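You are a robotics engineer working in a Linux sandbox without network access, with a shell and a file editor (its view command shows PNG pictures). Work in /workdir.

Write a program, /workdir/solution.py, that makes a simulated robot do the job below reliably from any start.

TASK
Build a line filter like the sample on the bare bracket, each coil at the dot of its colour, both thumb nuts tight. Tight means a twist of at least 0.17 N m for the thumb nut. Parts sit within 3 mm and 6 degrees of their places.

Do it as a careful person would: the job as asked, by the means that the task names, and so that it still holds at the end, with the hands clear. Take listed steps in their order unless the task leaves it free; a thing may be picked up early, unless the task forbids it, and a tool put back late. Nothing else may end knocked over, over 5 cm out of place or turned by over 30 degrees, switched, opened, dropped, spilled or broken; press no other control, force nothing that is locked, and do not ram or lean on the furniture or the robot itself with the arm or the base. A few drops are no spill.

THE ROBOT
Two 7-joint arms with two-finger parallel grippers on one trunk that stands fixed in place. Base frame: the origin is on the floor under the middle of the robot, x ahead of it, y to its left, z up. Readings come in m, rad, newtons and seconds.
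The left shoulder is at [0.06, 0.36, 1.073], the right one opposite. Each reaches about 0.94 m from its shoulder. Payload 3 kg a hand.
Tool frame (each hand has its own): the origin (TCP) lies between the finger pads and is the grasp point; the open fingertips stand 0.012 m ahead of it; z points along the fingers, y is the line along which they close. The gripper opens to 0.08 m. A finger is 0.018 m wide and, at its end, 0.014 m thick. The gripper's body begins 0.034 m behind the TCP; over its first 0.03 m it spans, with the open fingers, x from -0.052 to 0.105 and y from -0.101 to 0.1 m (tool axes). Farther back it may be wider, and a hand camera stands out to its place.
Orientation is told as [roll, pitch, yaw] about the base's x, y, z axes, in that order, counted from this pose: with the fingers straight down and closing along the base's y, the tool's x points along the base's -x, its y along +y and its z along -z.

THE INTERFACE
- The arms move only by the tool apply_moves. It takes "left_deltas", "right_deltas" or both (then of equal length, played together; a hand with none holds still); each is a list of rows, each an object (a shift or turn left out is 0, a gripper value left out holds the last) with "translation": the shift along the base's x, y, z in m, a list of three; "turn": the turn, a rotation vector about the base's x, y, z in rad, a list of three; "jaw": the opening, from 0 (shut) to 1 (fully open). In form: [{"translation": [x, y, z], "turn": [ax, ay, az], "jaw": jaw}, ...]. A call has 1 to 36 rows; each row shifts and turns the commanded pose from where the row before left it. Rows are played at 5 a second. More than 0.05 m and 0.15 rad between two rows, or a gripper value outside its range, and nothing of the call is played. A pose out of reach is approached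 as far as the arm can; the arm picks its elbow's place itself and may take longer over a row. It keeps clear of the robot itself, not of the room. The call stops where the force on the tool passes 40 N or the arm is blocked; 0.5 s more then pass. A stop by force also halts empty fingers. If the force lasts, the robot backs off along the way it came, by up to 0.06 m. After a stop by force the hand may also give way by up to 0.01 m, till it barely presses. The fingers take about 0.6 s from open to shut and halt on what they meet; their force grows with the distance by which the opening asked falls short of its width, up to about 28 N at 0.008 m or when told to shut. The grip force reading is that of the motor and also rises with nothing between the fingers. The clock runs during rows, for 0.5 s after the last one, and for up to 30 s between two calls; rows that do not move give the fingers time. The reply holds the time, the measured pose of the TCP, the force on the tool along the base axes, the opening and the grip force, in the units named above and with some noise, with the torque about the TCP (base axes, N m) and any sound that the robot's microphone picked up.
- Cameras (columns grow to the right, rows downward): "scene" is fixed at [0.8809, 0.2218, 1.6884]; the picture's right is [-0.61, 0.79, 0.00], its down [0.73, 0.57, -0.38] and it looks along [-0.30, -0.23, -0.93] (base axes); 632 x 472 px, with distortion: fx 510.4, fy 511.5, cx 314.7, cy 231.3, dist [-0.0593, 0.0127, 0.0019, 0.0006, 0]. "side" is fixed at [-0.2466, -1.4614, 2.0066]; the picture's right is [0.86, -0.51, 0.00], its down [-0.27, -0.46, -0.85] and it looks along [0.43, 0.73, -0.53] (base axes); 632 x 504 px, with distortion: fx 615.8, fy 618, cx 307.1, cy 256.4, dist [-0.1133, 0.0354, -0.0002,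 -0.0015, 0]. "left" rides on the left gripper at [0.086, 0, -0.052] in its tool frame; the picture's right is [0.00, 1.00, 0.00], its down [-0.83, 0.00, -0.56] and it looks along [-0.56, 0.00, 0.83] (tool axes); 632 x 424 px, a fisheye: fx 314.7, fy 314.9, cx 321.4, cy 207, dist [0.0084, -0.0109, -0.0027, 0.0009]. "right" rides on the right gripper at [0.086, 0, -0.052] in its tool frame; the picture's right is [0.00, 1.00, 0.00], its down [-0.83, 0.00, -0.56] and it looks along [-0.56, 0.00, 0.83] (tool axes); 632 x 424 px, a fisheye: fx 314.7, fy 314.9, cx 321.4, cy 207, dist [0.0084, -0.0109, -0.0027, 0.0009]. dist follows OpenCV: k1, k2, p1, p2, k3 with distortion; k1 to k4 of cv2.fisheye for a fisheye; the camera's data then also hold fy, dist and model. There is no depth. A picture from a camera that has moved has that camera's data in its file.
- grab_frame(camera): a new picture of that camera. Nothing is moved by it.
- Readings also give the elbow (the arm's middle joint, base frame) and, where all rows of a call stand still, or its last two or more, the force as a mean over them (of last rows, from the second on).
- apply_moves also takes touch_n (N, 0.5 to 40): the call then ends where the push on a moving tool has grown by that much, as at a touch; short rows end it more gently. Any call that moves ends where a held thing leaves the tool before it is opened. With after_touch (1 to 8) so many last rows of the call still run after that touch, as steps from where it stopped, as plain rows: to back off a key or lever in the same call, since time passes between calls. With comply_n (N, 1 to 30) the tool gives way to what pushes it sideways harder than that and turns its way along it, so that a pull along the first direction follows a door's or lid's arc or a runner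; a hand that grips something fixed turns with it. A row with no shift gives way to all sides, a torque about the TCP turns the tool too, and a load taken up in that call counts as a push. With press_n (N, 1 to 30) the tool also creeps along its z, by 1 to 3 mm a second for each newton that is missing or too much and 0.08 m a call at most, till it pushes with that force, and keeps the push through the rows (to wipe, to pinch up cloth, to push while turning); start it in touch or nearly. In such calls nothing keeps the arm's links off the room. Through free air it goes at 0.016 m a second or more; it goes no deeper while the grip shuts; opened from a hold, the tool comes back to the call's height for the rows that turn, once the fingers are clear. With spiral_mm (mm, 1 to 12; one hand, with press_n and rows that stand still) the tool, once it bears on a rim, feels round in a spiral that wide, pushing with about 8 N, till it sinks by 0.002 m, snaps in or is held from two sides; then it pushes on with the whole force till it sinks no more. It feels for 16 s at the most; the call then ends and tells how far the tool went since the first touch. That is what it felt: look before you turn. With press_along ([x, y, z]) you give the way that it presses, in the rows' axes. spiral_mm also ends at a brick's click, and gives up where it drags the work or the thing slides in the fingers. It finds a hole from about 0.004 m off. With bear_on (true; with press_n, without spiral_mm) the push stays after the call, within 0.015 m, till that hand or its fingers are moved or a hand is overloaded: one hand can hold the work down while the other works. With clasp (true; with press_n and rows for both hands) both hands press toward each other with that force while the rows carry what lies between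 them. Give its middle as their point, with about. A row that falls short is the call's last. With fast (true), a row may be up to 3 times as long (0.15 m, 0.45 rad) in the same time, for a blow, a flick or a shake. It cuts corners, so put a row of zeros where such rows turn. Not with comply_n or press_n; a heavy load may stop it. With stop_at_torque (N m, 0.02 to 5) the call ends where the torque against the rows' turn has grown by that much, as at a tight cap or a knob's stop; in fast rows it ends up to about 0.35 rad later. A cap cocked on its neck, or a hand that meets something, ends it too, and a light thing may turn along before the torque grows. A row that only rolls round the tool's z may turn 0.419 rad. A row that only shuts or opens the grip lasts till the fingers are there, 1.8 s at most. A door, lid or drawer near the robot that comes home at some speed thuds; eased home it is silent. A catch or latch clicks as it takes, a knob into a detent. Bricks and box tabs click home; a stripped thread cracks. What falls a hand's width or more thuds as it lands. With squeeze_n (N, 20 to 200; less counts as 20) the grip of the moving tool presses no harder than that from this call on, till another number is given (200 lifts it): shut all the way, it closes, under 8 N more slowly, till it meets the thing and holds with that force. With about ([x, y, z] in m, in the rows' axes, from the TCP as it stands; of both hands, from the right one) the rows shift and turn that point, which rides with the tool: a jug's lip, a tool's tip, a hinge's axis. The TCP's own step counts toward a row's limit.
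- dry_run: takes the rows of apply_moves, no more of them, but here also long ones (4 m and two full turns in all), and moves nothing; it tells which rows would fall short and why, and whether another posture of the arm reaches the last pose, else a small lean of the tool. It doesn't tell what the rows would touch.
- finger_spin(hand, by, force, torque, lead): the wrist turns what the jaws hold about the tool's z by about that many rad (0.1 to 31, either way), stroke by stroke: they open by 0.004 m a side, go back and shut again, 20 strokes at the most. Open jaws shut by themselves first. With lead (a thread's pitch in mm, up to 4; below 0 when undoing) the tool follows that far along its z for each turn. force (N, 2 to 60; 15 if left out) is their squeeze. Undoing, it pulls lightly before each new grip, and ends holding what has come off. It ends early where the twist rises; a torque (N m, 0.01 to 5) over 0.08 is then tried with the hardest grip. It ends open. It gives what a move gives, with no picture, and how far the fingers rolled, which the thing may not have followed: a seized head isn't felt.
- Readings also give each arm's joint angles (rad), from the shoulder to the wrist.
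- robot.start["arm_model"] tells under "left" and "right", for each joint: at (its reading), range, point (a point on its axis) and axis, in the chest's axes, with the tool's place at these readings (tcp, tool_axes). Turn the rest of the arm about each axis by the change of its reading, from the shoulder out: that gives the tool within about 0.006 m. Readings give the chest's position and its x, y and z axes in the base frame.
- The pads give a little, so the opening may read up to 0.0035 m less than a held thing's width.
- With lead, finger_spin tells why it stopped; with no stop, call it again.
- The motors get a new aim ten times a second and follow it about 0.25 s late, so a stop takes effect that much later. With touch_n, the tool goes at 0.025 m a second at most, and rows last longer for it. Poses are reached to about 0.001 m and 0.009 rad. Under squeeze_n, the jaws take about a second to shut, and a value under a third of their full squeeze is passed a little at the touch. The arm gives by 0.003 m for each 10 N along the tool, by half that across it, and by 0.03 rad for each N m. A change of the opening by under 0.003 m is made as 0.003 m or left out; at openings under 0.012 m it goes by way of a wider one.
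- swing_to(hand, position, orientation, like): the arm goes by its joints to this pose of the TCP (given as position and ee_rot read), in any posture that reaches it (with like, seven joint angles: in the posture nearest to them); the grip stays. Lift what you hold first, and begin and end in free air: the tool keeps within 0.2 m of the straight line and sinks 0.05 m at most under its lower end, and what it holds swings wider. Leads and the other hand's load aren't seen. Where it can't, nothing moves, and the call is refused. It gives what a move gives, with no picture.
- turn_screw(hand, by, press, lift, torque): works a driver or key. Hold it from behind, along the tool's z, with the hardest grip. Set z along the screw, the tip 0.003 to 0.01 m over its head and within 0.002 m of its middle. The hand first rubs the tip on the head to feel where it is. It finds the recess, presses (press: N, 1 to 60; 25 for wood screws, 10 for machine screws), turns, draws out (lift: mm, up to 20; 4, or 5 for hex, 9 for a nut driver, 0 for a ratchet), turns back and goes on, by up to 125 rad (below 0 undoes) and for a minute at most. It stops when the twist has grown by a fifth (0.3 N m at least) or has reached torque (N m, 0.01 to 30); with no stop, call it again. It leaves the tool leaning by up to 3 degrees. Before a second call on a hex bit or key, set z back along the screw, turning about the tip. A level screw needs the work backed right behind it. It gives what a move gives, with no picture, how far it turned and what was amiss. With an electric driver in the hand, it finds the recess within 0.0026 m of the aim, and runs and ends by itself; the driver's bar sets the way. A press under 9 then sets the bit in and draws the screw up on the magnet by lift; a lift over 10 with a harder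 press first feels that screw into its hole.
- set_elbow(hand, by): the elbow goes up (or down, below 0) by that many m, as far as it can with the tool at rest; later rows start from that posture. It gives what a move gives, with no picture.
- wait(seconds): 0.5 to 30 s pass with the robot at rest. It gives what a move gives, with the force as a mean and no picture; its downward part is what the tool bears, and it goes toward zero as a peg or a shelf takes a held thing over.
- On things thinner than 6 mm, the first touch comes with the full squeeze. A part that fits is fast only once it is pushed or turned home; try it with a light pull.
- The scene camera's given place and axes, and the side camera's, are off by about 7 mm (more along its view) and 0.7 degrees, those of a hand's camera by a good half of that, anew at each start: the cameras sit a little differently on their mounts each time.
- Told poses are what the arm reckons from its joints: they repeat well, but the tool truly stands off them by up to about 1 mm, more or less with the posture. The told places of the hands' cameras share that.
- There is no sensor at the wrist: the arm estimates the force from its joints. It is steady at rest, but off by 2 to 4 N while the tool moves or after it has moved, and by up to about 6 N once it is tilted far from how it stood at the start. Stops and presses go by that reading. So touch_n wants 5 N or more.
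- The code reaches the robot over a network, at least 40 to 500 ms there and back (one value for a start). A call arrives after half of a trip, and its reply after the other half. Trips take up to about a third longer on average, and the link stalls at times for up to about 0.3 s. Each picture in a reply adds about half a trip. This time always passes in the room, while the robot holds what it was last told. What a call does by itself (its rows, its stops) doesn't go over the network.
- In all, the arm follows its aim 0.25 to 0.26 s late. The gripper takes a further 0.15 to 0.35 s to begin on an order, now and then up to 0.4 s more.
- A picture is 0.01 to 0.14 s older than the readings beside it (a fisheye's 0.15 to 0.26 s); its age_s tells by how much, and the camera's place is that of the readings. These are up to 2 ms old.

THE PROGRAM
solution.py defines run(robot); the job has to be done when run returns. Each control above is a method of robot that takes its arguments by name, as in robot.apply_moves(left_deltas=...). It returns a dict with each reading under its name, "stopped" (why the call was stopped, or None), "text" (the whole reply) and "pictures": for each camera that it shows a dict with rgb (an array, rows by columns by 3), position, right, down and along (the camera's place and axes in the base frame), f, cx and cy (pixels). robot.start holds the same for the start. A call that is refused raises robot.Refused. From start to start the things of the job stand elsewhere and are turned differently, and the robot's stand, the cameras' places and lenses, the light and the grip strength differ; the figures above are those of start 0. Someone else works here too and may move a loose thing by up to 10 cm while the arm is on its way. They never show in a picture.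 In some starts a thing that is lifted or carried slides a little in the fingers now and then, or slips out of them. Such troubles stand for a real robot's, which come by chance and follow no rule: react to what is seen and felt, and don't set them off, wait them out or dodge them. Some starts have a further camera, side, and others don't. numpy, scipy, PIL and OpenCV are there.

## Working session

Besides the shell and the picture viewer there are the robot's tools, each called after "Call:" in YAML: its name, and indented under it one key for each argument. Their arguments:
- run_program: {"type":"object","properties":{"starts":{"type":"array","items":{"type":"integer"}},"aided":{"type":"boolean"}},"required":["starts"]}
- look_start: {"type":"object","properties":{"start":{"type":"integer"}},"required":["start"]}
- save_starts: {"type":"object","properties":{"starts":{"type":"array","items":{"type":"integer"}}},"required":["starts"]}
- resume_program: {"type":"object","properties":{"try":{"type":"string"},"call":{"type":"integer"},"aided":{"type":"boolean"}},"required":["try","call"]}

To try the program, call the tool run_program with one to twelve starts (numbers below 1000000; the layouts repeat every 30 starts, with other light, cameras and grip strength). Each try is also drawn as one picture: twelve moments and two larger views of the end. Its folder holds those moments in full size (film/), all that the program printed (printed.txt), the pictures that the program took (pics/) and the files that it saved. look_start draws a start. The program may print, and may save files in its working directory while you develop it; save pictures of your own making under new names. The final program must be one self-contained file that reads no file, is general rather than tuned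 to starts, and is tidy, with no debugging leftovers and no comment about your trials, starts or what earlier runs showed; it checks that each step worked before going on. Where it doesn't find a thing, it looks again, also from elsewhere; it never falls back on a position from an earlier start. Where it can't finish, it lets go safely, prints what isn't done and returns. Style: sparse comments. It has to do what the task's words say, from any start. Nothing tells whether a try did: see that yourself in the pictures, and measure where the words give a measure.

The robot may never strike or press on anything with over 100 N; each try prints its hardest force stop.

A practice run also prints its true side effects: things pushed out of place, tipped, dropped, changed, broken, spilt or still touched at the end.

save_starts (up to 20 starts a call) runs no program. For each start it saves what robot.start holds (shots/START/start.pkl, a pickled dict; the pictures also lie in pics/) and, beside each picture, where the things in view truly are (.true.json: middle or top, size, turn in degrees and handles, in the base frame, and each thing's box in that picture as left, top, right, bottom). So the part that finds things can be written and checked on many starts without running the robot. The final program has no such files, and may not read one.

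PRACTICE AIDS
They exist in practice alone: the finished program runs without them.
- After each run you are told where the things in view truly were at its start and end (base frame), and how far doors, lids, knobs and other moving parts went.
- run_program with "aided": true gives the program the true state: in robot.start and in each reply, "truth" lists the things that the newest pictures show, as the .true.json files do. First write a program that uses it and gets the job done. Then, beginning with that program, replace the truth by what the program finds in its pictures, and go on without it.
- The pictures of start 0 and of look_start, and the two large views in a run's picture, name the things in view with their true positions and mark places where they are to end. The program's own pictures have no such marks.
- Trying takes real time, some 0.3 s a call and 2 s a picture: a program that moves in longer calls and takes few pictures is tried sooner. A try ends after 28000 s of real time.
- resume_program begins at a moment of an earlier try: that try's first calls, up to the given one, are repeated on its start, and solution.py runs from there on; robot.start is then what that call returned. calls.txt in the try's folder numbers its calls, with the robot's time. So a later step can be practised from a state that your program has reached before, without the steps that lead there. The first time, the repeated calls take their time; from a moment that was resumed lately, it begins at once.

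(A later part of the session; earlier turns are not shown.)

```bash
cd /workdir/dev; cat build.sh; wc -l src/*.py; cat src/10_geometry.py src/20_shapes.py src/25_things.py
```

```text
#!/bin/sh
cd /workdir/dev; cat src/*.py > main.py
   61 src/10_geometry.py
  176 src/20_shapes.py
   42 src/25_things.py
  248 src/30_vision.py
  133 src/40_hand.py
   44 src/50_plan.py
  704 total
"""Builds a line filter on the bare bracket: core, coils, yoke, clamp strap, thumb nuts."""
import itertools

import cv2
import numpy as np
from numpy.linalg import inv, norm
from scipy.optimize import least_squares
from scipy.spatial.transform import Rotation

MM = 1e-3
DEG = np.pi / 180
BENCH = 0.76
X, Y, Z = np.eye(3)
DOWN = np.diag([-1.0, 1.0, -1.0])


class Trouble(Exception):
    """A step did not work."""


# ---------------------------------------------------------------- poses

def pose(p=(0, 0, 0), turn=(0, 0, 0)):
    """A 4 x 4 pose from a place and a rotation matrix or vector."""
    T = np.eye(4)
    T[:3, :3] = turn if np.ndim(turn) == 2 else Rotation.from_rotvec(turn).as_matrix()
    T[:3, 3] = p
    return T


def apply(T, points):
    return np.asarray(points) @ T[:3, :3].T + T[:3, 3]


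def shifted(T, by):
    return pose(by) @ T


def rotvec(R):
    return Rotation.from_matrix(R[:3, :3]).as_rotvec()


def wrap(angle, period=2 * np.pi):
    return (angle + period / 2) % period - period / 2


def yaw_of(T):
    return np.arctan2(T[1, 0], T[0, 0])


def tool_axes(heading, lean=(0, 0, 0)):
    """Fingers down, turned by heading about the vertical and then leant over."""
    return (Rotation.from_rotvec(lean) * Rotation.from_rotvec(heading * Z)).as_matrix() @ DOWN


def heading_and_lean(T):
    axis = np.cross(-Z, T[:3, 2])
    lean = axis / max(norm(axis), 1e-9) * np.arccos(np.clip(-T[2, 2], -1, 1))
    return yaw_of(Rotation.from_rotvec(-lean).as_matrix() @ T[:3, :3] @ DOWN), lean


# ---------------------------------------------------------------- shapes (drawn in mm)

def rect(width, depth, x=0.0, y=0.0):
    return np.array([[-1, -1], [1, -1], [1, 1], [-1, 1]]) * [width / 2, depth / 2] + [x, y]


def ring(radius, x=0.0, y=0.0, corners=24):
    a = np.arange(corners) * 2 * np.pi / corners
    return np.stack([x + radius * np.cos(a), y + radius * np.sin(a)], 1)


class Shape:
    """Upright convex prisms, with points sampled along their edges and over their faces."""

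    def __init__(self):
        self.solids, self.barrels = [], []
        self.edges = np.zeros((0, 6))
        self.skin = np.zeros((0, 3))
        self.tones = np.zeros(0, str)

    def line(self, a, b, step=2.0):
        a, b = np.array(a, float), np.array(b, float)
        count = max(1, round(norm(b - a) / step))
        points = a + np.outer((np.arange(count) + 0.5) / count, b - a)
        along = np.tile((b - a) / norm(b - a), (count, 1))
        self.edges = np.vstack([self.edges, np.hstack([points * MM, along])])

    def loop(self, outline, z, step=2.0):
        for a, b in zip(outline, np.roll(outline, -1, 0)):
            self.line([*a, z], [*b, z], step)

    def solid(self, outline, z0, z1, tone=''):
        side = np.roll(outline, -1, 0) - outline
        normals = np.stack([side[:, 1], -side[:, 0], 0 * side[:, 0]], 1) / norm(side, axis=1)[:, None]
        offsets = (normals[:, :2] * outline).sum(1)
        self.solids.append((np.vstack([normals, Z, -Z]), np.r_[offsets, z1, -z0] * MM))

        def spread(lo, hi):
            return np.linspace(lo, hi, int((hi - lo) / 4) + 2)

        rim = np.vstack([a + np.outer(spread(0, norm(d))[:-1], d / norm(d)) for a, d in zip(outline, side)])
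        grid = np.array(list(itertools.product(*map(spread, outline.min(0), outline.max(0)))))
        grid = grid[(grid @ normals[:, :2].T < offsets - 1).all(1)]
        layers = [(rim, z) for z in spread(z0, z1)] + [(grid, z0), (grid, z1)]
        skin = np.vstack([np.c_[points, np.full(len(points), z)] for points, z in layers])
        self.skin = np.vstack([self.skin, skin * MM])
        self.tones = np.r_[self.tones, [tone] * len(skin)]

    def prism(self, outline, z0, z1, tone='', step=2.0):
        self.solid(outline, z0, z1, tone)
        self.loop(outline, z0, step)
        self.loop(outline, z1, step)
        for corner in outline:
            self.line([*corner, z0], [*corner, z1], step)

    def barrel(self, radius, x, z0, z1, tone=''):
        self.solid(ring(radius, x), z0, z1, tone)
        self.barrels.append(np.array([radius, x, z0, z1]) * MM)

    def outline(self, eye):
        """Edge points and directions, with the flanks of round parts as seen from eye."""
        edges = [self.edges]
        for radius, x, z0, z1 in self.barrels:
            toward = np.arctan2(eye[1], eye[0] - x)
            aside = np.arccos(min(radius / np.hypot(eye[0] - x, eye[1]), 1))
            for a in (toward - aside, toward + aside):
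                edges += [[x + radius * np.cos(a), radius * np.sin(a), z, *Z]
                          for z in np.arange(z0 + 1.5 * MM, z1 - MM, 2 * MM)]
        return np.vstack(edges)

    def hides(self, points, eye, grow=-0.08 * MM):
        hidden = np.zeros(len(points), bool)
        for normals, offsets in self.solids:
            rate = normals @ (eye - points).T
            at = (offsets[:, None] + grow - normals @ points.T) / np.where(abs(rate) < 1e-12, 1e-12, rate)
            entering = rate < -1e-12
            hidden |= np.where(entering, at, 0).max(0).clip(0) < np.where(entering, 1, at).min(0).clip(None, 1)
        return hidden


SEAT_Z = 16
STUD_X = 51.5
STUD_TOP = 99
LEG_X = 24
DOT_Y = -32.3


def bracket_shape():
    s = Shape()
    s.prism(rect(150, 84), 0, 14, 'board', 4)
    s.solid(rect(124, 32), 14, SEAT_Z)
    s.loop(rect(124, 32), SEAT_Z, 4)
    s.loop(rect(65, 25), 20, 4)
    for k in (-1, 1):
        s.solid(rect(69, 2, 0, k * 13.5), SEAT_Z, 20)
        s.solid(rect(2, 29, k * 33.5, 0), SEAT_Z, 20)
        s.prism(ring(5.3, k * STUD_X, 0, 6), SEAT_Z, 84, step=5)
        s.barrel(2.5, k * STUD_X, 84, STUD_TOP)
        s.loop(ring(5.8, k * LEG_X, DOT_Y, 16), 14.2)
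    return s


def core_shape():
    s = Shape()
    s.solid(rect(62, 22), 0, 14, 'iron')
    s.loop(rect(62, 22), 0)
    s.loop(rect(34, 22), 14)
    for k in (-1, 1):
        s.solid(rect(14, 22, k * LEG_X), 0, 56, 'iron')
        s.loop(rect(14, 22, k * LEG_X), 56)
        for y in (-11, 11):
            s.line([k * 31, y, 0], [k * 31, y, 56])
            s.line([k * 17, y, 14], [k * 17, y, 56])
    return s


def coil_shape(colour):
    s = Shape()
    s.solid(rect(30, 38), 7, 33, colour)
    s.solid(rect(30, 38), 1.5, 38.5)
    for z0, z1, face in ((0, 1.5, 0), (38.5, 40, 40)):
        s.solid(rect(32, 40), z0, z1)
        s.loop(rect(14.7, 22.6), face, 1.2)
        for k in (-1, 1):
            s.line([k * 16, -17, face], [k * 16, 17, face])
            s.line([-13, k * 20, face], [13, k * 20, face])
    return s


def yoke_shape():
    s = Shape()
    s.prism(rect(62, 22), 0, 14, 'iron')
    return s


def strap_shape():
    s = Shape()
    s.solid(rect(122, 29), 6, 9, 'steel')
    s.loop(rect(122, 29), 9, 3)
    for k in (-1, 1):
        s.solid(rect(72, 2, 0, k * 13.5), 0, 6, 'steel')
        s.line([-36, k * 14.5, 0], [36, k * 14.5, 0], 4)
        s.loop(ring(3, k * STUD_X, 0, 20), 9)
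    return s


def nut_shape():
    s = Shape()
    s.barrel(12, 0, 4.5, 13, 'brass')
    s.solid(ring(6), 0, 4.5, 'brass')
    s.loop(ring(12, corners=36), 4.5)
    s.loop(ring(12, corners=36), 13)
    s.loop(ring(2.2, corners=16), 13)
    return s


def finger_shape(gap):
    s = Shape()
    for k in (-1, 1):
        s.solid(rect(20, 15, 0, k * (gap / MM / 2 + 7.5)), -7, 11)
        s.solid(rect(22, 27, 0, k * (gap / MM / 2 + 13.5)), -37, -7)
    return s


def pad_shape(gap):
    """The sharp edges of the black finger pads."""
    s = Shape()
    for k in (-1, 1):
        y = k * gap / MM / 2
        s.line([9, y + k * 9.42, -3.4], [9, y + k * 9.42, 7.3], 1)
        s.line([7, y + k * 9.0, -5.4], [-7, y + k * 9.0, -5.4], 1.4)
        s.line([-9, y + k * 7.5, -5.6], [-9, y + k * 3.5, -5.6], 0.8)
        s.line([9, y + k * 7.5, 9.3], [9, y + k * 3.5, 9.3], 0.8)
    return s


def sample_shape():
    s = bracket_shape()
    s.solid(rect(62, 22), SEAT_Z, 86)
    for x in (-LEG_X, LEG_X):
        s.solid(rect(32, 40, x), 30, 70)
    s.solid(rect(122, 29), 86, 89)
    s.loop(rect(80, 29), 89, 4)
    for x in (-STUD_X, STUD_X):
        s.barrel(12, x, 93.5, 102, 'brass')
        s.loop(ring(12, x), 102)
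    s.solid(rect(82, 14, 0, 31), 14, 135)
    return s


class Thing:
    """A shape with its pose, and the ways to grip it as (point, closing direction, width) in mm."""

    def __init__(self, name, shape, grips=()):
        self.name, self.shape = name, shape
        self.grips = [(np.array(p) * MM, np.array(axis, float), width * MM) for p, axis, width in grips]
        self.T = None

    def cloud(self, T=None):
        return apply(self.T if T is None else T, self.shape.skin)


def make_things():
    coil_grips = [((0, 0, 35), Y, 40), ((0, 0, 35), X, 32)]
    nut_grips = [((0, 0, 14), (np.cos(a), np.sin(a), 0), 24) for a in np.arange(0, 180, 15) * DEG]
    things = [
        Thing('sample', sample_shape()),
        Thing('bracket', bracket_shape()),
        Thing('core', core_shape(), [((-LEG_X, 0, 52), Y, 22), ((LEG_X, 0, 52), Y, 22), ((0, 0, 50), X, 62)]),
        Thing('red coil', coil_shape('red'), coil_grips),
        Thing('green coil', coil_shape('green'), coil_grips),
        Thing('yoke', yoke_shape(), [((x, 0, 14), Y, 22) for x in (0, -18, 18)] + [((0, 0, 14), X, 62)]),
        Thing('strap', strap_shape(), [((x, 0, 13), Y, 29) for x in (0, -26, 26)]),
        Thing('first nut', nut_shape(), nut_grips),
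        Thing('second nut', nut_shape(), nut_grips)]
    return {thing.name: thing for thing in things}
```

```bash
cd /workdir/dev; cat src/30_vision.py src/40_hand.py src/50_plan.py
```

```text
# ---------------------------------------------------------------- pictures

CAMERA = pose([0.0863, 0, -0.052], Rotation.from_euler('ZYX', [np.pi / 2, 0, -0.5967]).as_matrix())


class View:
    """A fisheye picture from a hand, with that hand's pose and opening."""

    def __init__(self, picture, tcp, gap, mount):
        self.rgb = picture['rgb']
        self.focal = np.array([picture['f'], picture['fy']])
        self.centre = np.array([picture['cx'], picture['cy']])
        self.lens = np.r_[picture['dist'][::-1], 1]
        axes = np.array([picture['right'], picture['down'], picture['along']]).T
        self.tool = pose(tcp, Rotation.from_matrix(axes).as_matrix() @ CAMERA[:3, :3].T)
        self.gap = gap
        self.fingers = finger_shape(gap)
        self.fields = {}
        self.set_mount(mount)

    def set_mount(self, mount):
        camera = self.tool @ CAMERA @ pose(mount[:3], mount[3:6])
        self.eye, self.axes = camera[:3, 3], camera[:3, :3]

    def project(self, points):
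        q = (points - self.eye) @ self.axes
        r = np.hypot(q[..., 0], q[..., 1]) + 1e-12
        angle = np.arctan2(r, q[..., 2])
        bent = angle * np.polyval(self.lens, np.minimum(angle * angle, 2.2))
        return q[..., :2] * (bent / r)[..., None] * self.focal + self.centre

    def on_level(self, pixels, z):
        d = (pixels - self.centre) / self.focal
        angle = r = norm(d, axis=-1) + 1e-12
        for _ in range(4):
            angle = r / np.polyval(self.lens, angle * angle)
        ray = np.c_[d * (np.sin(angle) / r)[:, None], np.cos(angle)] @ self.axes.T
        return self.eye + ray * ((z - self.eye[2]) / ray[:, 2])[:, None]

    def inside(self, pixels):
        u, v = pixels[..., 0], pixels[..., 1]
        rows, columns = self.rgb.shape[:2]
        return ((u > 4) & (u < columns - 5) & (v > 4) & (v < rows - 40)
                & (norm(pixels - self.centre, axis=-1) < 310))

    def sees(self, points, others=()):
        """Which points are in the picture and not behind the fingers or other things."""
        seen = self.inside(self.project(points))
        for shape, T in [(self.fingers, self.tool), *others]:
            back = inv(T)
            seen[seen] = ~shape.hides(apply(back, points[seen]), apply(back, self.eye), 0.2 * MM)
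        return seen

    def edges(self, shape, T, others=()):
        """The edge points of a shape in view, with their pixels and their directions there."""
        eye = apply(inv(T), self.eye)
        edges = shape.outline(eye)
        edges = edges[~shape.hides(edges[:, :3], eye)]
        edges = edges[self.sees(apply(T, edges[:, :3]), others)]
        points = apply(T, edges[:, :3])
        pixels = self.project(points)
        along = self.project(points + 0.1 * MM * edges[:, 3:] @ T[:3, :3].T) - pixels
        return points, pixels, along / (norm(along, axis=1)[:, None] + 1e-12)

    def field(self, blur):
        if blur not in self.fields:
            self.fields[blur] = cv2.GaussianBlur(edge_field(self.rgb), (0, 0), blur)
        return self.fields[blur]

    def support(self, pixels, along, blur):
        """How strongly the picture shows an edge of that direction at each pixel."""
        field = self.field(blur)
        u = np.rint(pixels[..., 0]).astype(int).clip(0, field.shape[1] - 1)
        v = np.rint(pixels[..., 1]).astype(int).clip(0, field.shape[0] - 1)
        found = field[v, u]
        return (found[..., 0] * (along[:, 1] ** 2 - along[:, 0] ** 2)
                - found[..., 1] * 2 * along[:, 0] * along[:, 1])

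    def nearest_edges(self, pixels, along, within):
        """For each pixel: the normal, the offset of the picture's edge along it, a weight, the bright side."""
        normal = np.stack([-along[:, 1], along[:, 0]], 1)
        steps = np.arange(-np.ceil(2.5 * within) - 1, np.ceil(2.5 * within) + 1.1, 0.5)
        image = cv2.GaussianBlur(self.rgb.astype(np.float32), (0, 0), 0.6)
        profile = sum(sample(image, pixels[:, None] + k * along[:, None] + steps[:, None] * normal[:, None])
                      for k in (-1.2, 0, 1.2)) / 3
        slope = profile[:, 2:] - profile[:, :-2]
        rise = norm(slope, axis=2)
        low, mid, high = rise[:, :-2], rise[:, 1:-1], rise[:, 2:]
        merit = ((mid > low) & (mid >= high)) * np.sqrt(mid) * np.exp(-0.5 * (steps[2:-2] / within) ** 2)
        best = np.arange(len(pixels)), merit.argmax(1)
        low, mid, high = low[best], mid[best], high[best]
        offset = steps[2:-2][best[1]] + 0.5 * np.clip((low - high) / (2 * (low + high - 2 * mid) - 1e-9), -1, 1)
        weight = np.clip((mid - 3) / 15, 0, 1) * (merit.max(1) > 0)
        return normal, offset, weight, np.sign(slope[:, 1:-1][best].sum(1))


def sample(image, pixels, how=cv2.INTER_CUBIC):
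    return cv2.remap(image, pixels.astype(np.float32), None, how, borderMode=cv2.BORDER_REPLICATE)


def edge_field(rgb):
    """Edge strength from 0 to 1, as a vector at twice the angle of the gradient."""
    image = cv2.GaussianBlur(np.log(rgb.astype(np.float32) + 60), (0, 0), 0.8)
    gx, gy = (cv2.Sobel(image, -1, k, 1 - k, scale=1 / 8) for k in (1, 0))
    xx, yy, xy = (gx * gx).sum(2), (gy * gy).sum(2), (gx * gy).sum(2)
    return np.dstack([xx - yy, 2 * xy]) / (xx + yy + 0.035 ** 2)[..., None]


def edge_score(views, shape, T, others=()):
    """Mean support for the shape's edges at this pose, and how many edge points were in view."""
    found = np.concatenate([view.support(*view.edges(shape, T, others)[1:], 0.6) for view in views])
    return (float(found.mean()) if len(found) else 0.0), len(found)


def pixel_rates(view, points, pixels, frame):
    """Pixel shifts for the three shifts and three turns of the frame."""
    axes = frame[:3, :3].T
    moves = [np.broadcast_to(a, points.shape) for a in axes] + [np.cross(a, points - frame[:3, 3]) for a in axes]
    return np.stack([(view.project(points + 1e-5 * m) - pixels) / 1e-5 for m in moves], 2)


def nudged(T, frame, by):
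    return frame @ pose(by[:3], by[3:]) @ inv(frame) @ T


def search(views, shape, T, frame, span, others=()):
    """The pose with the best edge support within span (three shifts, three turns of the frame)."""
    span = np.array(span, float)
    for _ in range(5):
        seen = [(view, *view.edges(shape, T, others)) for view in views]
        seen = [(view, pixels, along, pixel_rates(view, points, pixels, frame))
                for view, points, pixels, along in seen if len(points)]
        if not seen:
            break
        speed = np.sqrt((np.concatenate([s[3] for s in seen]) ** 2).sum(1).mean(0)) + 1e-9
        stride = max(1.0, (speed * span).max() / 8)
        counts = np.ceil(speed * span / stride).astype(int)
        trials = np.array(list(itertools.product(*[np.arange(-n, n + 1) for n in counts]))) * span / counts.clip(1)
        blur = max(1.0, round(0.7 * stride))
        score = sum(view.support(pixels + np.einsum('nuk,tk->tnu', rates, trials, optimize=True), along, blur).sum(1)
                    for view, pixels, along, rates in seen)
        best = trials[score.argmax()]
        T = nudged(T, frame, best)
        frame = shifted(frame, frame[:3, :3] @ best[:3])
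        if stride <= 1:
            break
        span = np.minimum(span, 2.5 * stride / speed) * 0.9
    return T


def refine(views, shape, T, frame, spread, others=()):
    """Least-squares fit to the pictures' edges; spread is how far the pose may be off along the frame's axes."""
    spread = np.r_[spread, 0.25]
    x = np.zeros(7)
    for within in (2.0, 1.4, 1.0, 1.0):
        rates, offsets, weights = [], [], []
        for view in views:
            points, pixels, along = view.edges(shape, nudged(T, frame, (x * spread)[:6]), others)
            if len(points):
                normal, offset, weight, bright = view.nearest_edges(pixels, along, within)
                moves = np.einsum('nu,nuk->nk', normal, pixel_rates(view, points, pixels, frame))
                rates.append(np.c_[moves, bright] * spread)
                offsets.append(offset - bright * x[6] * spread[6])
                weights.append(weight)
        if not rates:
            break
        rates, offsets, weights = np.vstack(rates), np.hstack(offsets), np.hstack(weights)
        step = np.zeros(7)
        for _ in range(8):
            w = weights / (1 + ((offsets - rates @ step) / (0.7 * within)) ** 2) ** 2
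            step = np.linalg.solve(rates.T @ (rates * w[:, None]) + np.eye(7), rates.T @ (w * offsets) - x)
        x += step
    return nudged(T, frame, (x * spread)[:6])


# ---------------------------------------------------------------- the camera's place on its hand

def level_grid(corner, size, step, z):
    x, y = (c + step * np.arange(int(s / step)) for c, s in zip(corner, size))
    return np.stack([*np.meshgrid(x, y, indexing='ij'), np.full((len(x), len(y)), z)], -1)


def bench_matches(views, middle, step, slack):
    """Pixel pairs that show the same spot of the bench's grain, for each pair of views."""
    grid = level_grid(np.subtract(middle, 0.19), (0.38, 0.38), step, BENCH)
    half, maps = round(0.013 / step), []
    for view in views:
        pixels = view.project(grid)
        grey = sample(view.rgb.astype(np.float32).mean(2), pixels)
        usable = view.inside(pixels) & (pixels[..., 1] < 295)
        usable &= (grey > 0.6 * np.percentile(grey[usable], 75)) & (grey < 253)
        grey = np.log(np.maximum(grey, 5))
        maps.append((cv2.GaussianBlur(grey, (0, 0), 1) - cv2.GaussianBlur(grey, (0, 0), 5),
                     cv2.erode(usable.astype(np.uint8), np.ones((2 * half + 5,) * 2))))
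    pairs, wide = [], half + slack
    for a, b in itertools.combinations(range(len(views)), 2):
        here, there = [], []
        for i, j in itertools.product(range(wide, len(grid) - wide, half + 2), repeat=2):
            if not (maps[a][1][i, j] and maps[b][1][i, j]):
                continue
            r = cv2.matchTemplate(maps[b][0][i - wide:i + wide + 1, j - wide:j + wide + 1],
                                  maps[a][0][i - half:i + half + 1, j - half:j + half + 1], cv2.TM_CCOEFF_NORMED)
            _, peak, _, (n, m) = cv2.minMaxLoc(r)
            if peak > 0.55 and 0 < min(m, n) and max(m, n) < 2 * slack:
                fine = [(lo - hi) / (2 * (lo + hi - 2 * peak) - 1e-9)
                        for lo, hi in ((r[m - 1, n], r[m + 1, n]), (r[m, n - 1], r[m, n + 1]))]
                here.append(grid[i, j])
                there.append(grid[i, j] + step * np.array([m + fine[0] - slack, n + fine[1] - slack, 0]))
        if len(here) > 5:
            pairs.append((views[a], views[a].project(np.array(here)), views[b], views[b].project(np.array(there))))
    return pairs


def calibrate(views, portrait, middle):
    """The mount's error and the bench's height, from the bench's grain and the pads in portrait."""
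    def misfit(x, pairs, pads=None):
        for view in (*views, portrait):
            view.set_mount(x)
        errors = [x / [0.01, 0.01, 0.01, 0.02, 0.02, 0.02, 0.002]]
        for a, here, b, there in pairs:
            apart = a.on_level(here, BENCH + x[6]) - b.on_level(there, BENCH + x[6])
            errors.append(apart[:, :2].ravel() / MM * min(1, np.sqrt(8 / len(here))))
        if pads:
            points, found, normal, weight = pads
            errors.append(((portrait.project(points) - found) * normal).sum(1) * weight * 1.5)
        return np.concatenate(errors)

    def solve(x, *args):
        x = least_squares(misfit, x, loss='cauchy', f_scale=0.5, x_scale=MM, args=args).x
        misfit(x, *args)
        return x

    x = solve(np.zeros(7), bench_matches(views, middle, 1.0 * MM, 26))
    pairs = bench_matches(views, middle, 0.7 * MM, 10)
    shape = pad_shape(portrait.gap)
    portrait.fingers = Shape()
    guess = search([portrait], shape, portrait.tool, pose(portrait.tool[:3, 3], portrait.axes),
                   [6 * MM, 6 * MM, 12 * MM, 0, 0, 0])
    x[:3] -= (guess - portrait.tool)[:3, 3] @ portrait.axes
    misfit(x, pairs)
    for within in (2.5, 1.5, 1.0):
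        points, pixels, along = portrait.edges(shape, portrait.tool)
        normal, offset, weight, _ = portrait.nearest_edges(pixels, along, within)
        x = solve(x, pairs, (points, pixels + normal * offset[:, None], normal, weight))
    good = len(pairs) >= 2 and edge_score([portrait], shape, portrait.tool)[0] > 0.5
    return x[:6], BENCH + x[6], good


# ---------------------------------------------------------------- the hands

OPEN = 0.08
ARM_LENGTH = 0.719


def gripper_boxes(gap):
    """Middles and half sizes, in the tool frame, of pads, shanks, body, rear box, stalk, camera and wrist."""
    g = gap / MM / 2
    spans = [[(-9.5, 9.5), sorted((k * g, k * (g + 14.5))), (-7, 12)] for k in (-1, 1)]
    spans += [[(-10.5, 10.5), sorted((k * (g + 6), k * (g + out))), z]
              for k in (-1, 1) for out, z in ((21, (-16, -7)), (27, (-36, -16)))]
    spans += [[(-24, 24), (-102, 102), (-105, -34)], [(-53, 32), (-19, 19), (-105, -45)],
              [(24, 80), (-9, 9), (-100, -62)], [(72, 107), (-18, 18), (-85, -49)],
              [(-55, 55), (-55, 55), (-260, -105)]]
    spans = np.array(spans, float) * MM
    return spans.mean(2), (spans[..., 1] - spans[..., 0]) / 2


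def lowest_point(T, gap):
    middles, halves = gripper_boxes(gap)
    return apply(T, middles)[:, 2] - halves @ abs(T[2, :3])


def clearance(T, gap, points, first_box=0):
    """The distance from the gripper at T to the nearest of the points, 0.03 at the most."""
    local = apply(inv(T), points)
    local = local[(abs(local[:, :2]) < 0.14).all(1) & (local[:, 2] < 0.045)]
    nearest = 0.03
    for middle, half in list(zip(*gripper_boxes(gap)))[first_box:]:
        nearest = min(nearest, norm((abs(local - middle) - half).clip(0), axis=1).min(initial=1))
    return nearest


class Hand:
    def __init__(self, robot, side):
        self.robot, self.side = robot, side
        self.sign = 1 if side == 'left' else -1
        self.shoulder = np.add(robot.start['chest position'], robot.start['arm_model'][side]['point'][0])
        self.rest = pose([0.42, 0.5 * self.sign, 1.03], DOWN)
        self.mount, self.bench = np.zeros(6), BENCH
        self.aim = None
        self.read(robot.start)

    def read(self, reply):
        turn = Rotation.from_euler('xyz', reply[self.side + '_ee_rot']).as_matrix() @ DOWN
        self.T = pose(reply[self.side + '_position'], turn)
        self.gap = reply[self.side + '_finger_gap']
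        self.force = np.array(reply[self.side + '_ft_force'])
        if self.aim is None or not self.is_at(self.aim, 1.0 * MM, 0.012):
            self.aim = self.T
        return reply

    def is_at(self, T, near=3 * MM, angle=0.03):
        return norm(self.T[:3, 3] - T[:3, 3]) < near and norm(rotvec(self.T @ inv(T))) < angle

    def wrist_middle(self, T):
        """The heading at which the last joint stands in the middle of its range."""
        reach = T[:3, 3] - 0.207 * T[:3, 2] - self.shoulder
        return np.arctan2(reach[1], reach[0]) - self.sign * np.pi / 4

    def spare(self, T):
        """How much arm length (m) and wrist turn (rad) is left over at this pose."""
        reach = T[:3, 3] - 0.207 * T[:3, 2] - self.shoulder
        along = reach @ T[:3, 2]
        length = np.hypot(along, norm(reach - along * T[:3, 2]) - 0.088)
        return ARM_LENGTH - length, 2.86 - abs(wrap(heading_and_lean(T)[0] - self.wrist_middle(T)))

    def reaches(self, T):
        length, turn = self.spare(T)
        return length > 4 * MM and turn > 0.25

    def between(self, start, end, stride=0.045):
        """Poses from start to end that turn the wrist the way its range allows."""
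        (h0, lean0), (h1, lean1) = heading_and_lean(start), heading_and_lean(end)
        if abs(wrap(h1 - h0)) < 0.2:
            h1 = h0 + wrap(h1 - h0)
        else:
            h0, h1 = (m + wrap(h - m) for h, m in ((h0, self.wrist_middle(start)), (h1, self.wrist_middle(end))))
        way = end[:3, 3] - start[:3, 3]
        count = int(max(norm(way) / stride, (abs(h1 - h0) + norm(lean1 - lean0)) / 0.14)) + 1
        return [pose(start[:3, 3] + t * way, tool_axes(h0 + t * (h1 - h0), lean0 + t * (lean1 - lean0)))
                for t in np.arange(1, count + 1) / count]

    def rows(self, poses):
        rows = [{'translation': (b - a)[:3, 3].tolist(), 'turn': rotvec(b @ inv(a)).tolist()}
                for a, b in zip([self.aim, *poses], poses)]
        self.aim = poses[-1]
        return rows

    def play(self, rows, **options):
        for first in range(0, len(rows), 36):
            reply = self.robot.apply_moves(**{self.side + '_deltas': rows[first:first + 36]}, **options)
            if reply['stopped']:
                break
        return self.read(reply)['stopped']

    def move(self, *stations, stride=0.045, jaw=None, **options):
        """Goes through the stations; returns why it was stopped, or None."""
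        poses = [T for a, b in zip([self.aim, *stations], stations) for T in self.between(a, b, stride)]
        rows = self.rows(poses)
        if jaw is not None:
            rows[0]['jaw'] = min(jaw / OPEN, 1.0)
        return self.play(rows, **options)

    def set_jaw(self, gap, **options):
        self.play([{'jaw': min(gap / OPEN, 1.0)}], **options)

    def settle(self, T, points, near):
        """Nudges the hand until points that ride with it (tool frame) lie level within near of where T has them."""
        for attempt in range(8):
            errors = apply(T, points) - apply(self.T, points)
            if norm(errors[:, :2], axis=1).max() < near * (1 + attempt / 7):
                break
            turn = rotvec(T @ inv(self.T))
            turn *= 0.7 * (abs(turn) > [0.007, 0.007, 0.003])
            shift = 0.7 * errors.mean(0) - np.cross(turn, self.T[:3, :3] @ np.mean(points, 0))
            hop = (2 * MM * Z).tolist()
            self.play([{'translation': hop, 'turn': turn.tolist()}, {'translation': (shift - hop).tolist()}])
        self.aim = T

    def look(self):
        self.read(self.robot.wait(seconds=0.5))
        picture = self.robot.grab_frame(camera=self.side)['pictures'][self.side]
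        return View(picture, self.T[:3, 3], self.gap, self.mount)


def camera_on(target, distance, heading, pitch):
    """The tool pose that has the target in the middle of the picture."""
    camera = pose(turn=tool_axes(heading, pitch * np.array([-np.sin(heading), np.cos(heading), 0]))) @ CAMERA
    return pose(np.array(target) - distance * camera[:3, 2], camera[:3, :3]) @ inv(CAMERA)


# ---------------------------------------------------------------- choosing a grip

class Grip:
    """A hand's hold on a thing: the tool's pose in the thing's frame."""

    def __init__(self, hand, tool, width, cost):
        self.hand, self.tool, self.width, self.cost = hand, tool, width, cost
        self.opening = min(width + 12 * MM, OPEN)


def room_cost(hand, T, gap, obstacles, rise):
    """How cramped the hand is at T and on the way down to it; infinite where it does not fit."""
    above = shifted(T, rise * Z)
    if not (hand.reaches(T) and hand.reaches(above)):
        return np.inf
    low = lowest_point(T, gap) - BENCH
    if low[:2].min() < 0.9 * MM or low[2:].min() < 7 * MM:
        return np.inf
    room = min(clearance(shifted(T, t * Z), gap, obstacles) for t in (0, 0.025, 0.05))
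    if room < 3 * MM:
        return np.inf
    length, turn = hand.spare(T)
    return max(0, 1 - room / 0.015) * 2 + max(0, 1 - length / 0.03) + max(0, 1 - turn / 0.8)


def pick_grips(thing, T, hands, obstacles, leans=range(-50, 51, 10)):
    """The grips that can take the thing from pose T, best first."""
    grips = []
    for (point, axis, width), side, lean in itertools.product(thing.grips, (1, -1), leans):
        closing = side * T[:3, :3] @ axis
        if abs(closing[2]) > 0.2:
            continue
        tool = pose(apply(T, point), tool_axes(np.arctan2(-closing[0], closing[1]), lean * DEG * closing))
        tool[2, 3] += max(0, BENCH + 1.5 * MM - lowest_point(tool, width)[:2].min())
        if clearance(tool, width + 12 * MM, thing.cloud(T), 2) < 3 * MM:
            continue
        for hand in hands:
            grip = Grip(hand, inv(T) @ tool, width, abs(lean) / 10 + norm(point[:2]) / 0.03)
            grip.cost += room_cost(hand, tool, grip.opening, obstacles, 0.03)
            if np.isfinite(grip.cost):
                grips.append(grip)
    return sorted(grips, key=lambda grip: grip.cost)
```

```bash
cd /workdir/dev; cat truth.py t7.py t8.py mont.py; ls; ls ../runs; ls ../shots | head -50; cat ../shots/0/pics/*scene*.true.json | head -120
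```

```text
import pickle,json,glob,sys
sys.path.insert(0,'/workdir/dev')
from main import *
np.set_printoptions(suppress=True,linewidth=170)
NAMES={'filter bracket':'bracket','laminated core':'core','laminated yoke':'yoke','clamp strap':'strap','red filter coil':'red coil','green filter coil':'green coil','sample filter':'sample'}
def from_truth(lst):
    out={};nuts=[]
    for t in lst:
        T=pose([*t['centre'][:2],BENCH],[0,0,t['yaw']*DEG])
        if t['name']=='thumb nut':
            if all(norm(T[:3,3]-n[:3,3])>.005 for n in nuts): nuts.append(T)
        elif t['name'] in NAMES: out[NAMES[t['name']]]=T
    out.update(zip(('first nut','second nut'),nuts));return out
def layout(s):
    lst=[t for f in glob.glob(f'/workdir/shots/{s%30}/pics/*.true.json') for t in json.load(open(f))['things']]
    out=from_truth(lst)
    extra={10:(.86,-.235,-90),22:(.887,-.117,-109),12:(.86,-.135,-90),15:(.81,-.085,-90),17:(.86,-.035,-90)}
    if 'sample' not in out and s%30 in extra: x,y,a=extra[s%30];out['sample']=pose([x,y,BENCH],[0,0,a*DEG])
    return out
class Fake:
    def __init__(s,n): s.start=pickle.load(open(f'/workdir/shots/{n}/start.pkl','rb'))
import sys,pickle,copy,time; sys.path.insert(0,'/workdir/dev')
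from main import *
np.set_printoptions(suppress=True,linewidth=170)
def load(s,h,idx):
    log=pickle.load(open(f'/workdir/runs/005_start{s}/log.pkl','rb'));E=[e for e in log if e['hand']==h]
    return [View(E[i]['pic'],E[i]['read'][h+'_position'],0.08,np.zeros(6)) for i in idx]
if __name__=='__main__':
  out={}
  for s in(0,2,7,10,13,22):
    for h,c in(('left',[0.70,0.29]),('right',[0.70,-0.08])):
        res=[]
        for idx in(range(8),(0,2,3,7)):
            V=load(s,h,idx);m=copy.copy(V[0]);m.fields={};m.rgb=np.median([v.rgb for v in V],0).astype(np.uint8)
            t=time.time();x,z,g=calibrate(V,m,c);res.append(np.r_[x,z-BENCH]*1e3)
            if len(V)==8:
                out[s,h]=x,z
                P,uv,al=m.edges(pad_shape(.08),m.tool);n,off,w,b=m.nearest_edges(uv,al,1);q=apply(inv(m.tool),P)*1e3
                e=off*b;grp=np.where(q[:,2]>9,3,np.where(q[:,0]<-8.9,2,np.where(q[:,0]>8.9,0,1)));ee=[np.median(e[grp==k]) for k in range(4)]
        print(s,h,res[0].round(1),(res[1]-res[0]).round(1),g,np.round(ee,2),round(edge_score([m],pad_shape(.08),m.tool)[0],2),round(time.time()-t,1))
  pickle.dump(out,open('/workdir/dev/mounts3.pkl','wb'))
from truth import *
import time
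r=Fake(0);H=[Hand(r,'left'),Hand(r,'right')]
W=make_things()
for s in range(30):
    L=layout(s);t=time.time()
    for n,th in W.items(): th.T=L.get(n)
    B=W['bracket'].T;line=[]
    for n,p in(('core',(0,0,16)),('red coil',(-24,0,30)),('green coil',(24,0,30)),('yoke',(0,0,72)),('strap',(0,0,80)),('first nut',(-51.5,0,89)),('second nut',(51.5,0,89))):
        th=W[n];obs=np.vstack([o.cloud() for o in W.values() if o is not th and o.T is not None])
        G=pick_grips(th,th.T,H,obs);best=(np.inf,)
        for g in G:
            if g.cost>best[0]: break
            if 'nut' in n and g.tool[2,2]>-.99: continue
            for a in (np.arange(12)*np.pi/6 if 'nut' in n else (0,np.pi)):
                P=B@pose(np.array(p)*MM,[0,0,a]);c=g.cost+room_cost(g.hand,P@g.tool,g.width+.006,obs[obs[:,2]>0] if n=='core' or 'coil' in n else obs[(obs[:,2]>P[2,3]+.003)&(norm(obs[:,:2]-P[:2,3],axis=1)>.01)],.04)
                if c<best[0]: best=(c,g.hand.side[0].upper(),round(np.degrees(np.arccos(-g.tool[2,2].clip(-1,1)))))
        line.append(f'{best[1]}{best[2]:02d}:{best[0]:.1f}' if len(best)>1 else (f'stage{G[0].hand.side[0]}{G[0].cost:.0f}' if G else 'NOPICK '))
        th.T=B@pose(np.array(p)*MM)
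    print(s,*line,'' if 'sample' in L else 'nosample',round(time.time()-t,1))
import cv2,sys,numpy as np
def mont(ims,cols,out,scale=1):
    ims=[cv2.imread(i) if isinstance(i,str) else i for i in ims]
    ims=[cv2.resize(i,None,fx=scale,fy=scale,interpolation=cv2.INTER_CUBIC if scale>1 else cv2.INTER_AREA) for i in ims]
    h=max(i.shape[0] for i in ims);w=max(i.shape[1] for i in ims)
    rows=(len(ims)+cols-1)//cols
    M=np.zeros((rows*h,cols*w,3),np.uint8)
    for k,i in enumerate(ims):
        M[k//cols*h:k//cols*h+i.shape[0],k%cols*w:k%cols*w+i.shape[1]]=i
    cv2.imwrite(out,M)
if __name__=='__main__':
    mont(sys.argv[4:],int(sys.argv[1]),sys.argv[3],float(sys.argv[2]))
__pycache__
base.py
build.sh
cam.py
dims.py
geo.py
main.py
mont.py
mounts.pkl
mounts2.pkl
mounts3.pkl
ortho.py
show.py
src
t1.py
t2.py
t3.py
t4.py
t5.py
t6.py
t7.py
t8.py
truth.py
v.png
v2.png
003_start0
004_start0
005_start0
005_start10
005_start13
005_start2
005_start22
005_start7
006_start4
0
1
10
11
12
13
14
15
16
17
18
19
2
20
21
22
23
24
25
26
27
28
29
3
30
31
32
33
34
35
36
37
38
39
4
5
6
7
8
9
{"time_s": 0.0, "things": [{"name": "filter bracket", "centre": [0.668, 0.128, 0.81], "size": [0.15, 0.084, 0.099], "yaw": 106.0, "tilt": 0, "foot_top_z": [0.76, 0.859], "box": [301, 267, 392, 339]}, {"name": "laminated core", "centre": [0.703, -0.052, 0.788], "size": [0.062, 0.022, 0.056], "yaw": -56.0, "tilt": 0, "foot_top_z": [0.76, 0.816], "box": [242, 245, 279, 267]}, {"name": "laminated yoke", "centre": [0.796, 0.231, 0.767], "size": [0.062, 0.022, 0.014], "yaw": 10.0, "tilt": 0, "foot_top_z": [0.76, 0.774], "box": [337, 376, 364, 415]}, {"name": "clamp strap", "centre": [0.793, 0.064, 0.764], "size": [0.122, 0.029, 0.009], "yaw": -114.0, "tilt": 0, "foot_top_z": [0.76, 0.769], "box": [257, 302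, 300, 368]}, {"name": "red filter coil", "centre": [0.629, -0.015, 0.78], "size": [0.032, 0.04, 0.04], "yaw": 44.0, "tilt": 0, "foot_top_z": [0.76, 0.8], "box": [289, 228, 311, 253]}, {"name": "green filter coil", "centre": [0.669, 0.342, 0.78], "size": [0.032, 0.04, 0.04], "yaw": 13.0, "tilt": 0, "foot_top_z": [0.76, 0.8], "box": [428, 360, 461, 389]}, {"name": "thumb nut", "centre": [0.627, -0.082, 0.766], "size": [0.024, 0.024, 0.013], "yaw": 76.0, "tilt": 0, "foot_top_z": [0.76, 0.773], "box": [268, 216, 280, 229]}, {"name": "thumb nut", "centre": [0.638, -0.168, 0.766], "size": [0.024, 0.024, 0.013], "yaw": 42.0, "tilt": 0, "foot_top_z": [0.76, 0.773], "box": [232, 195, 245, 209]}, {"name": "sample filter", "centre": [0.811, -0.15, 0.827], "size": [0.15, 0.084, 0.135], "yaw": -89.0, "tilt": 0, "foot_top_z": [0.76, 0.895], "box": [136, 233, 229, 314]}]}
```

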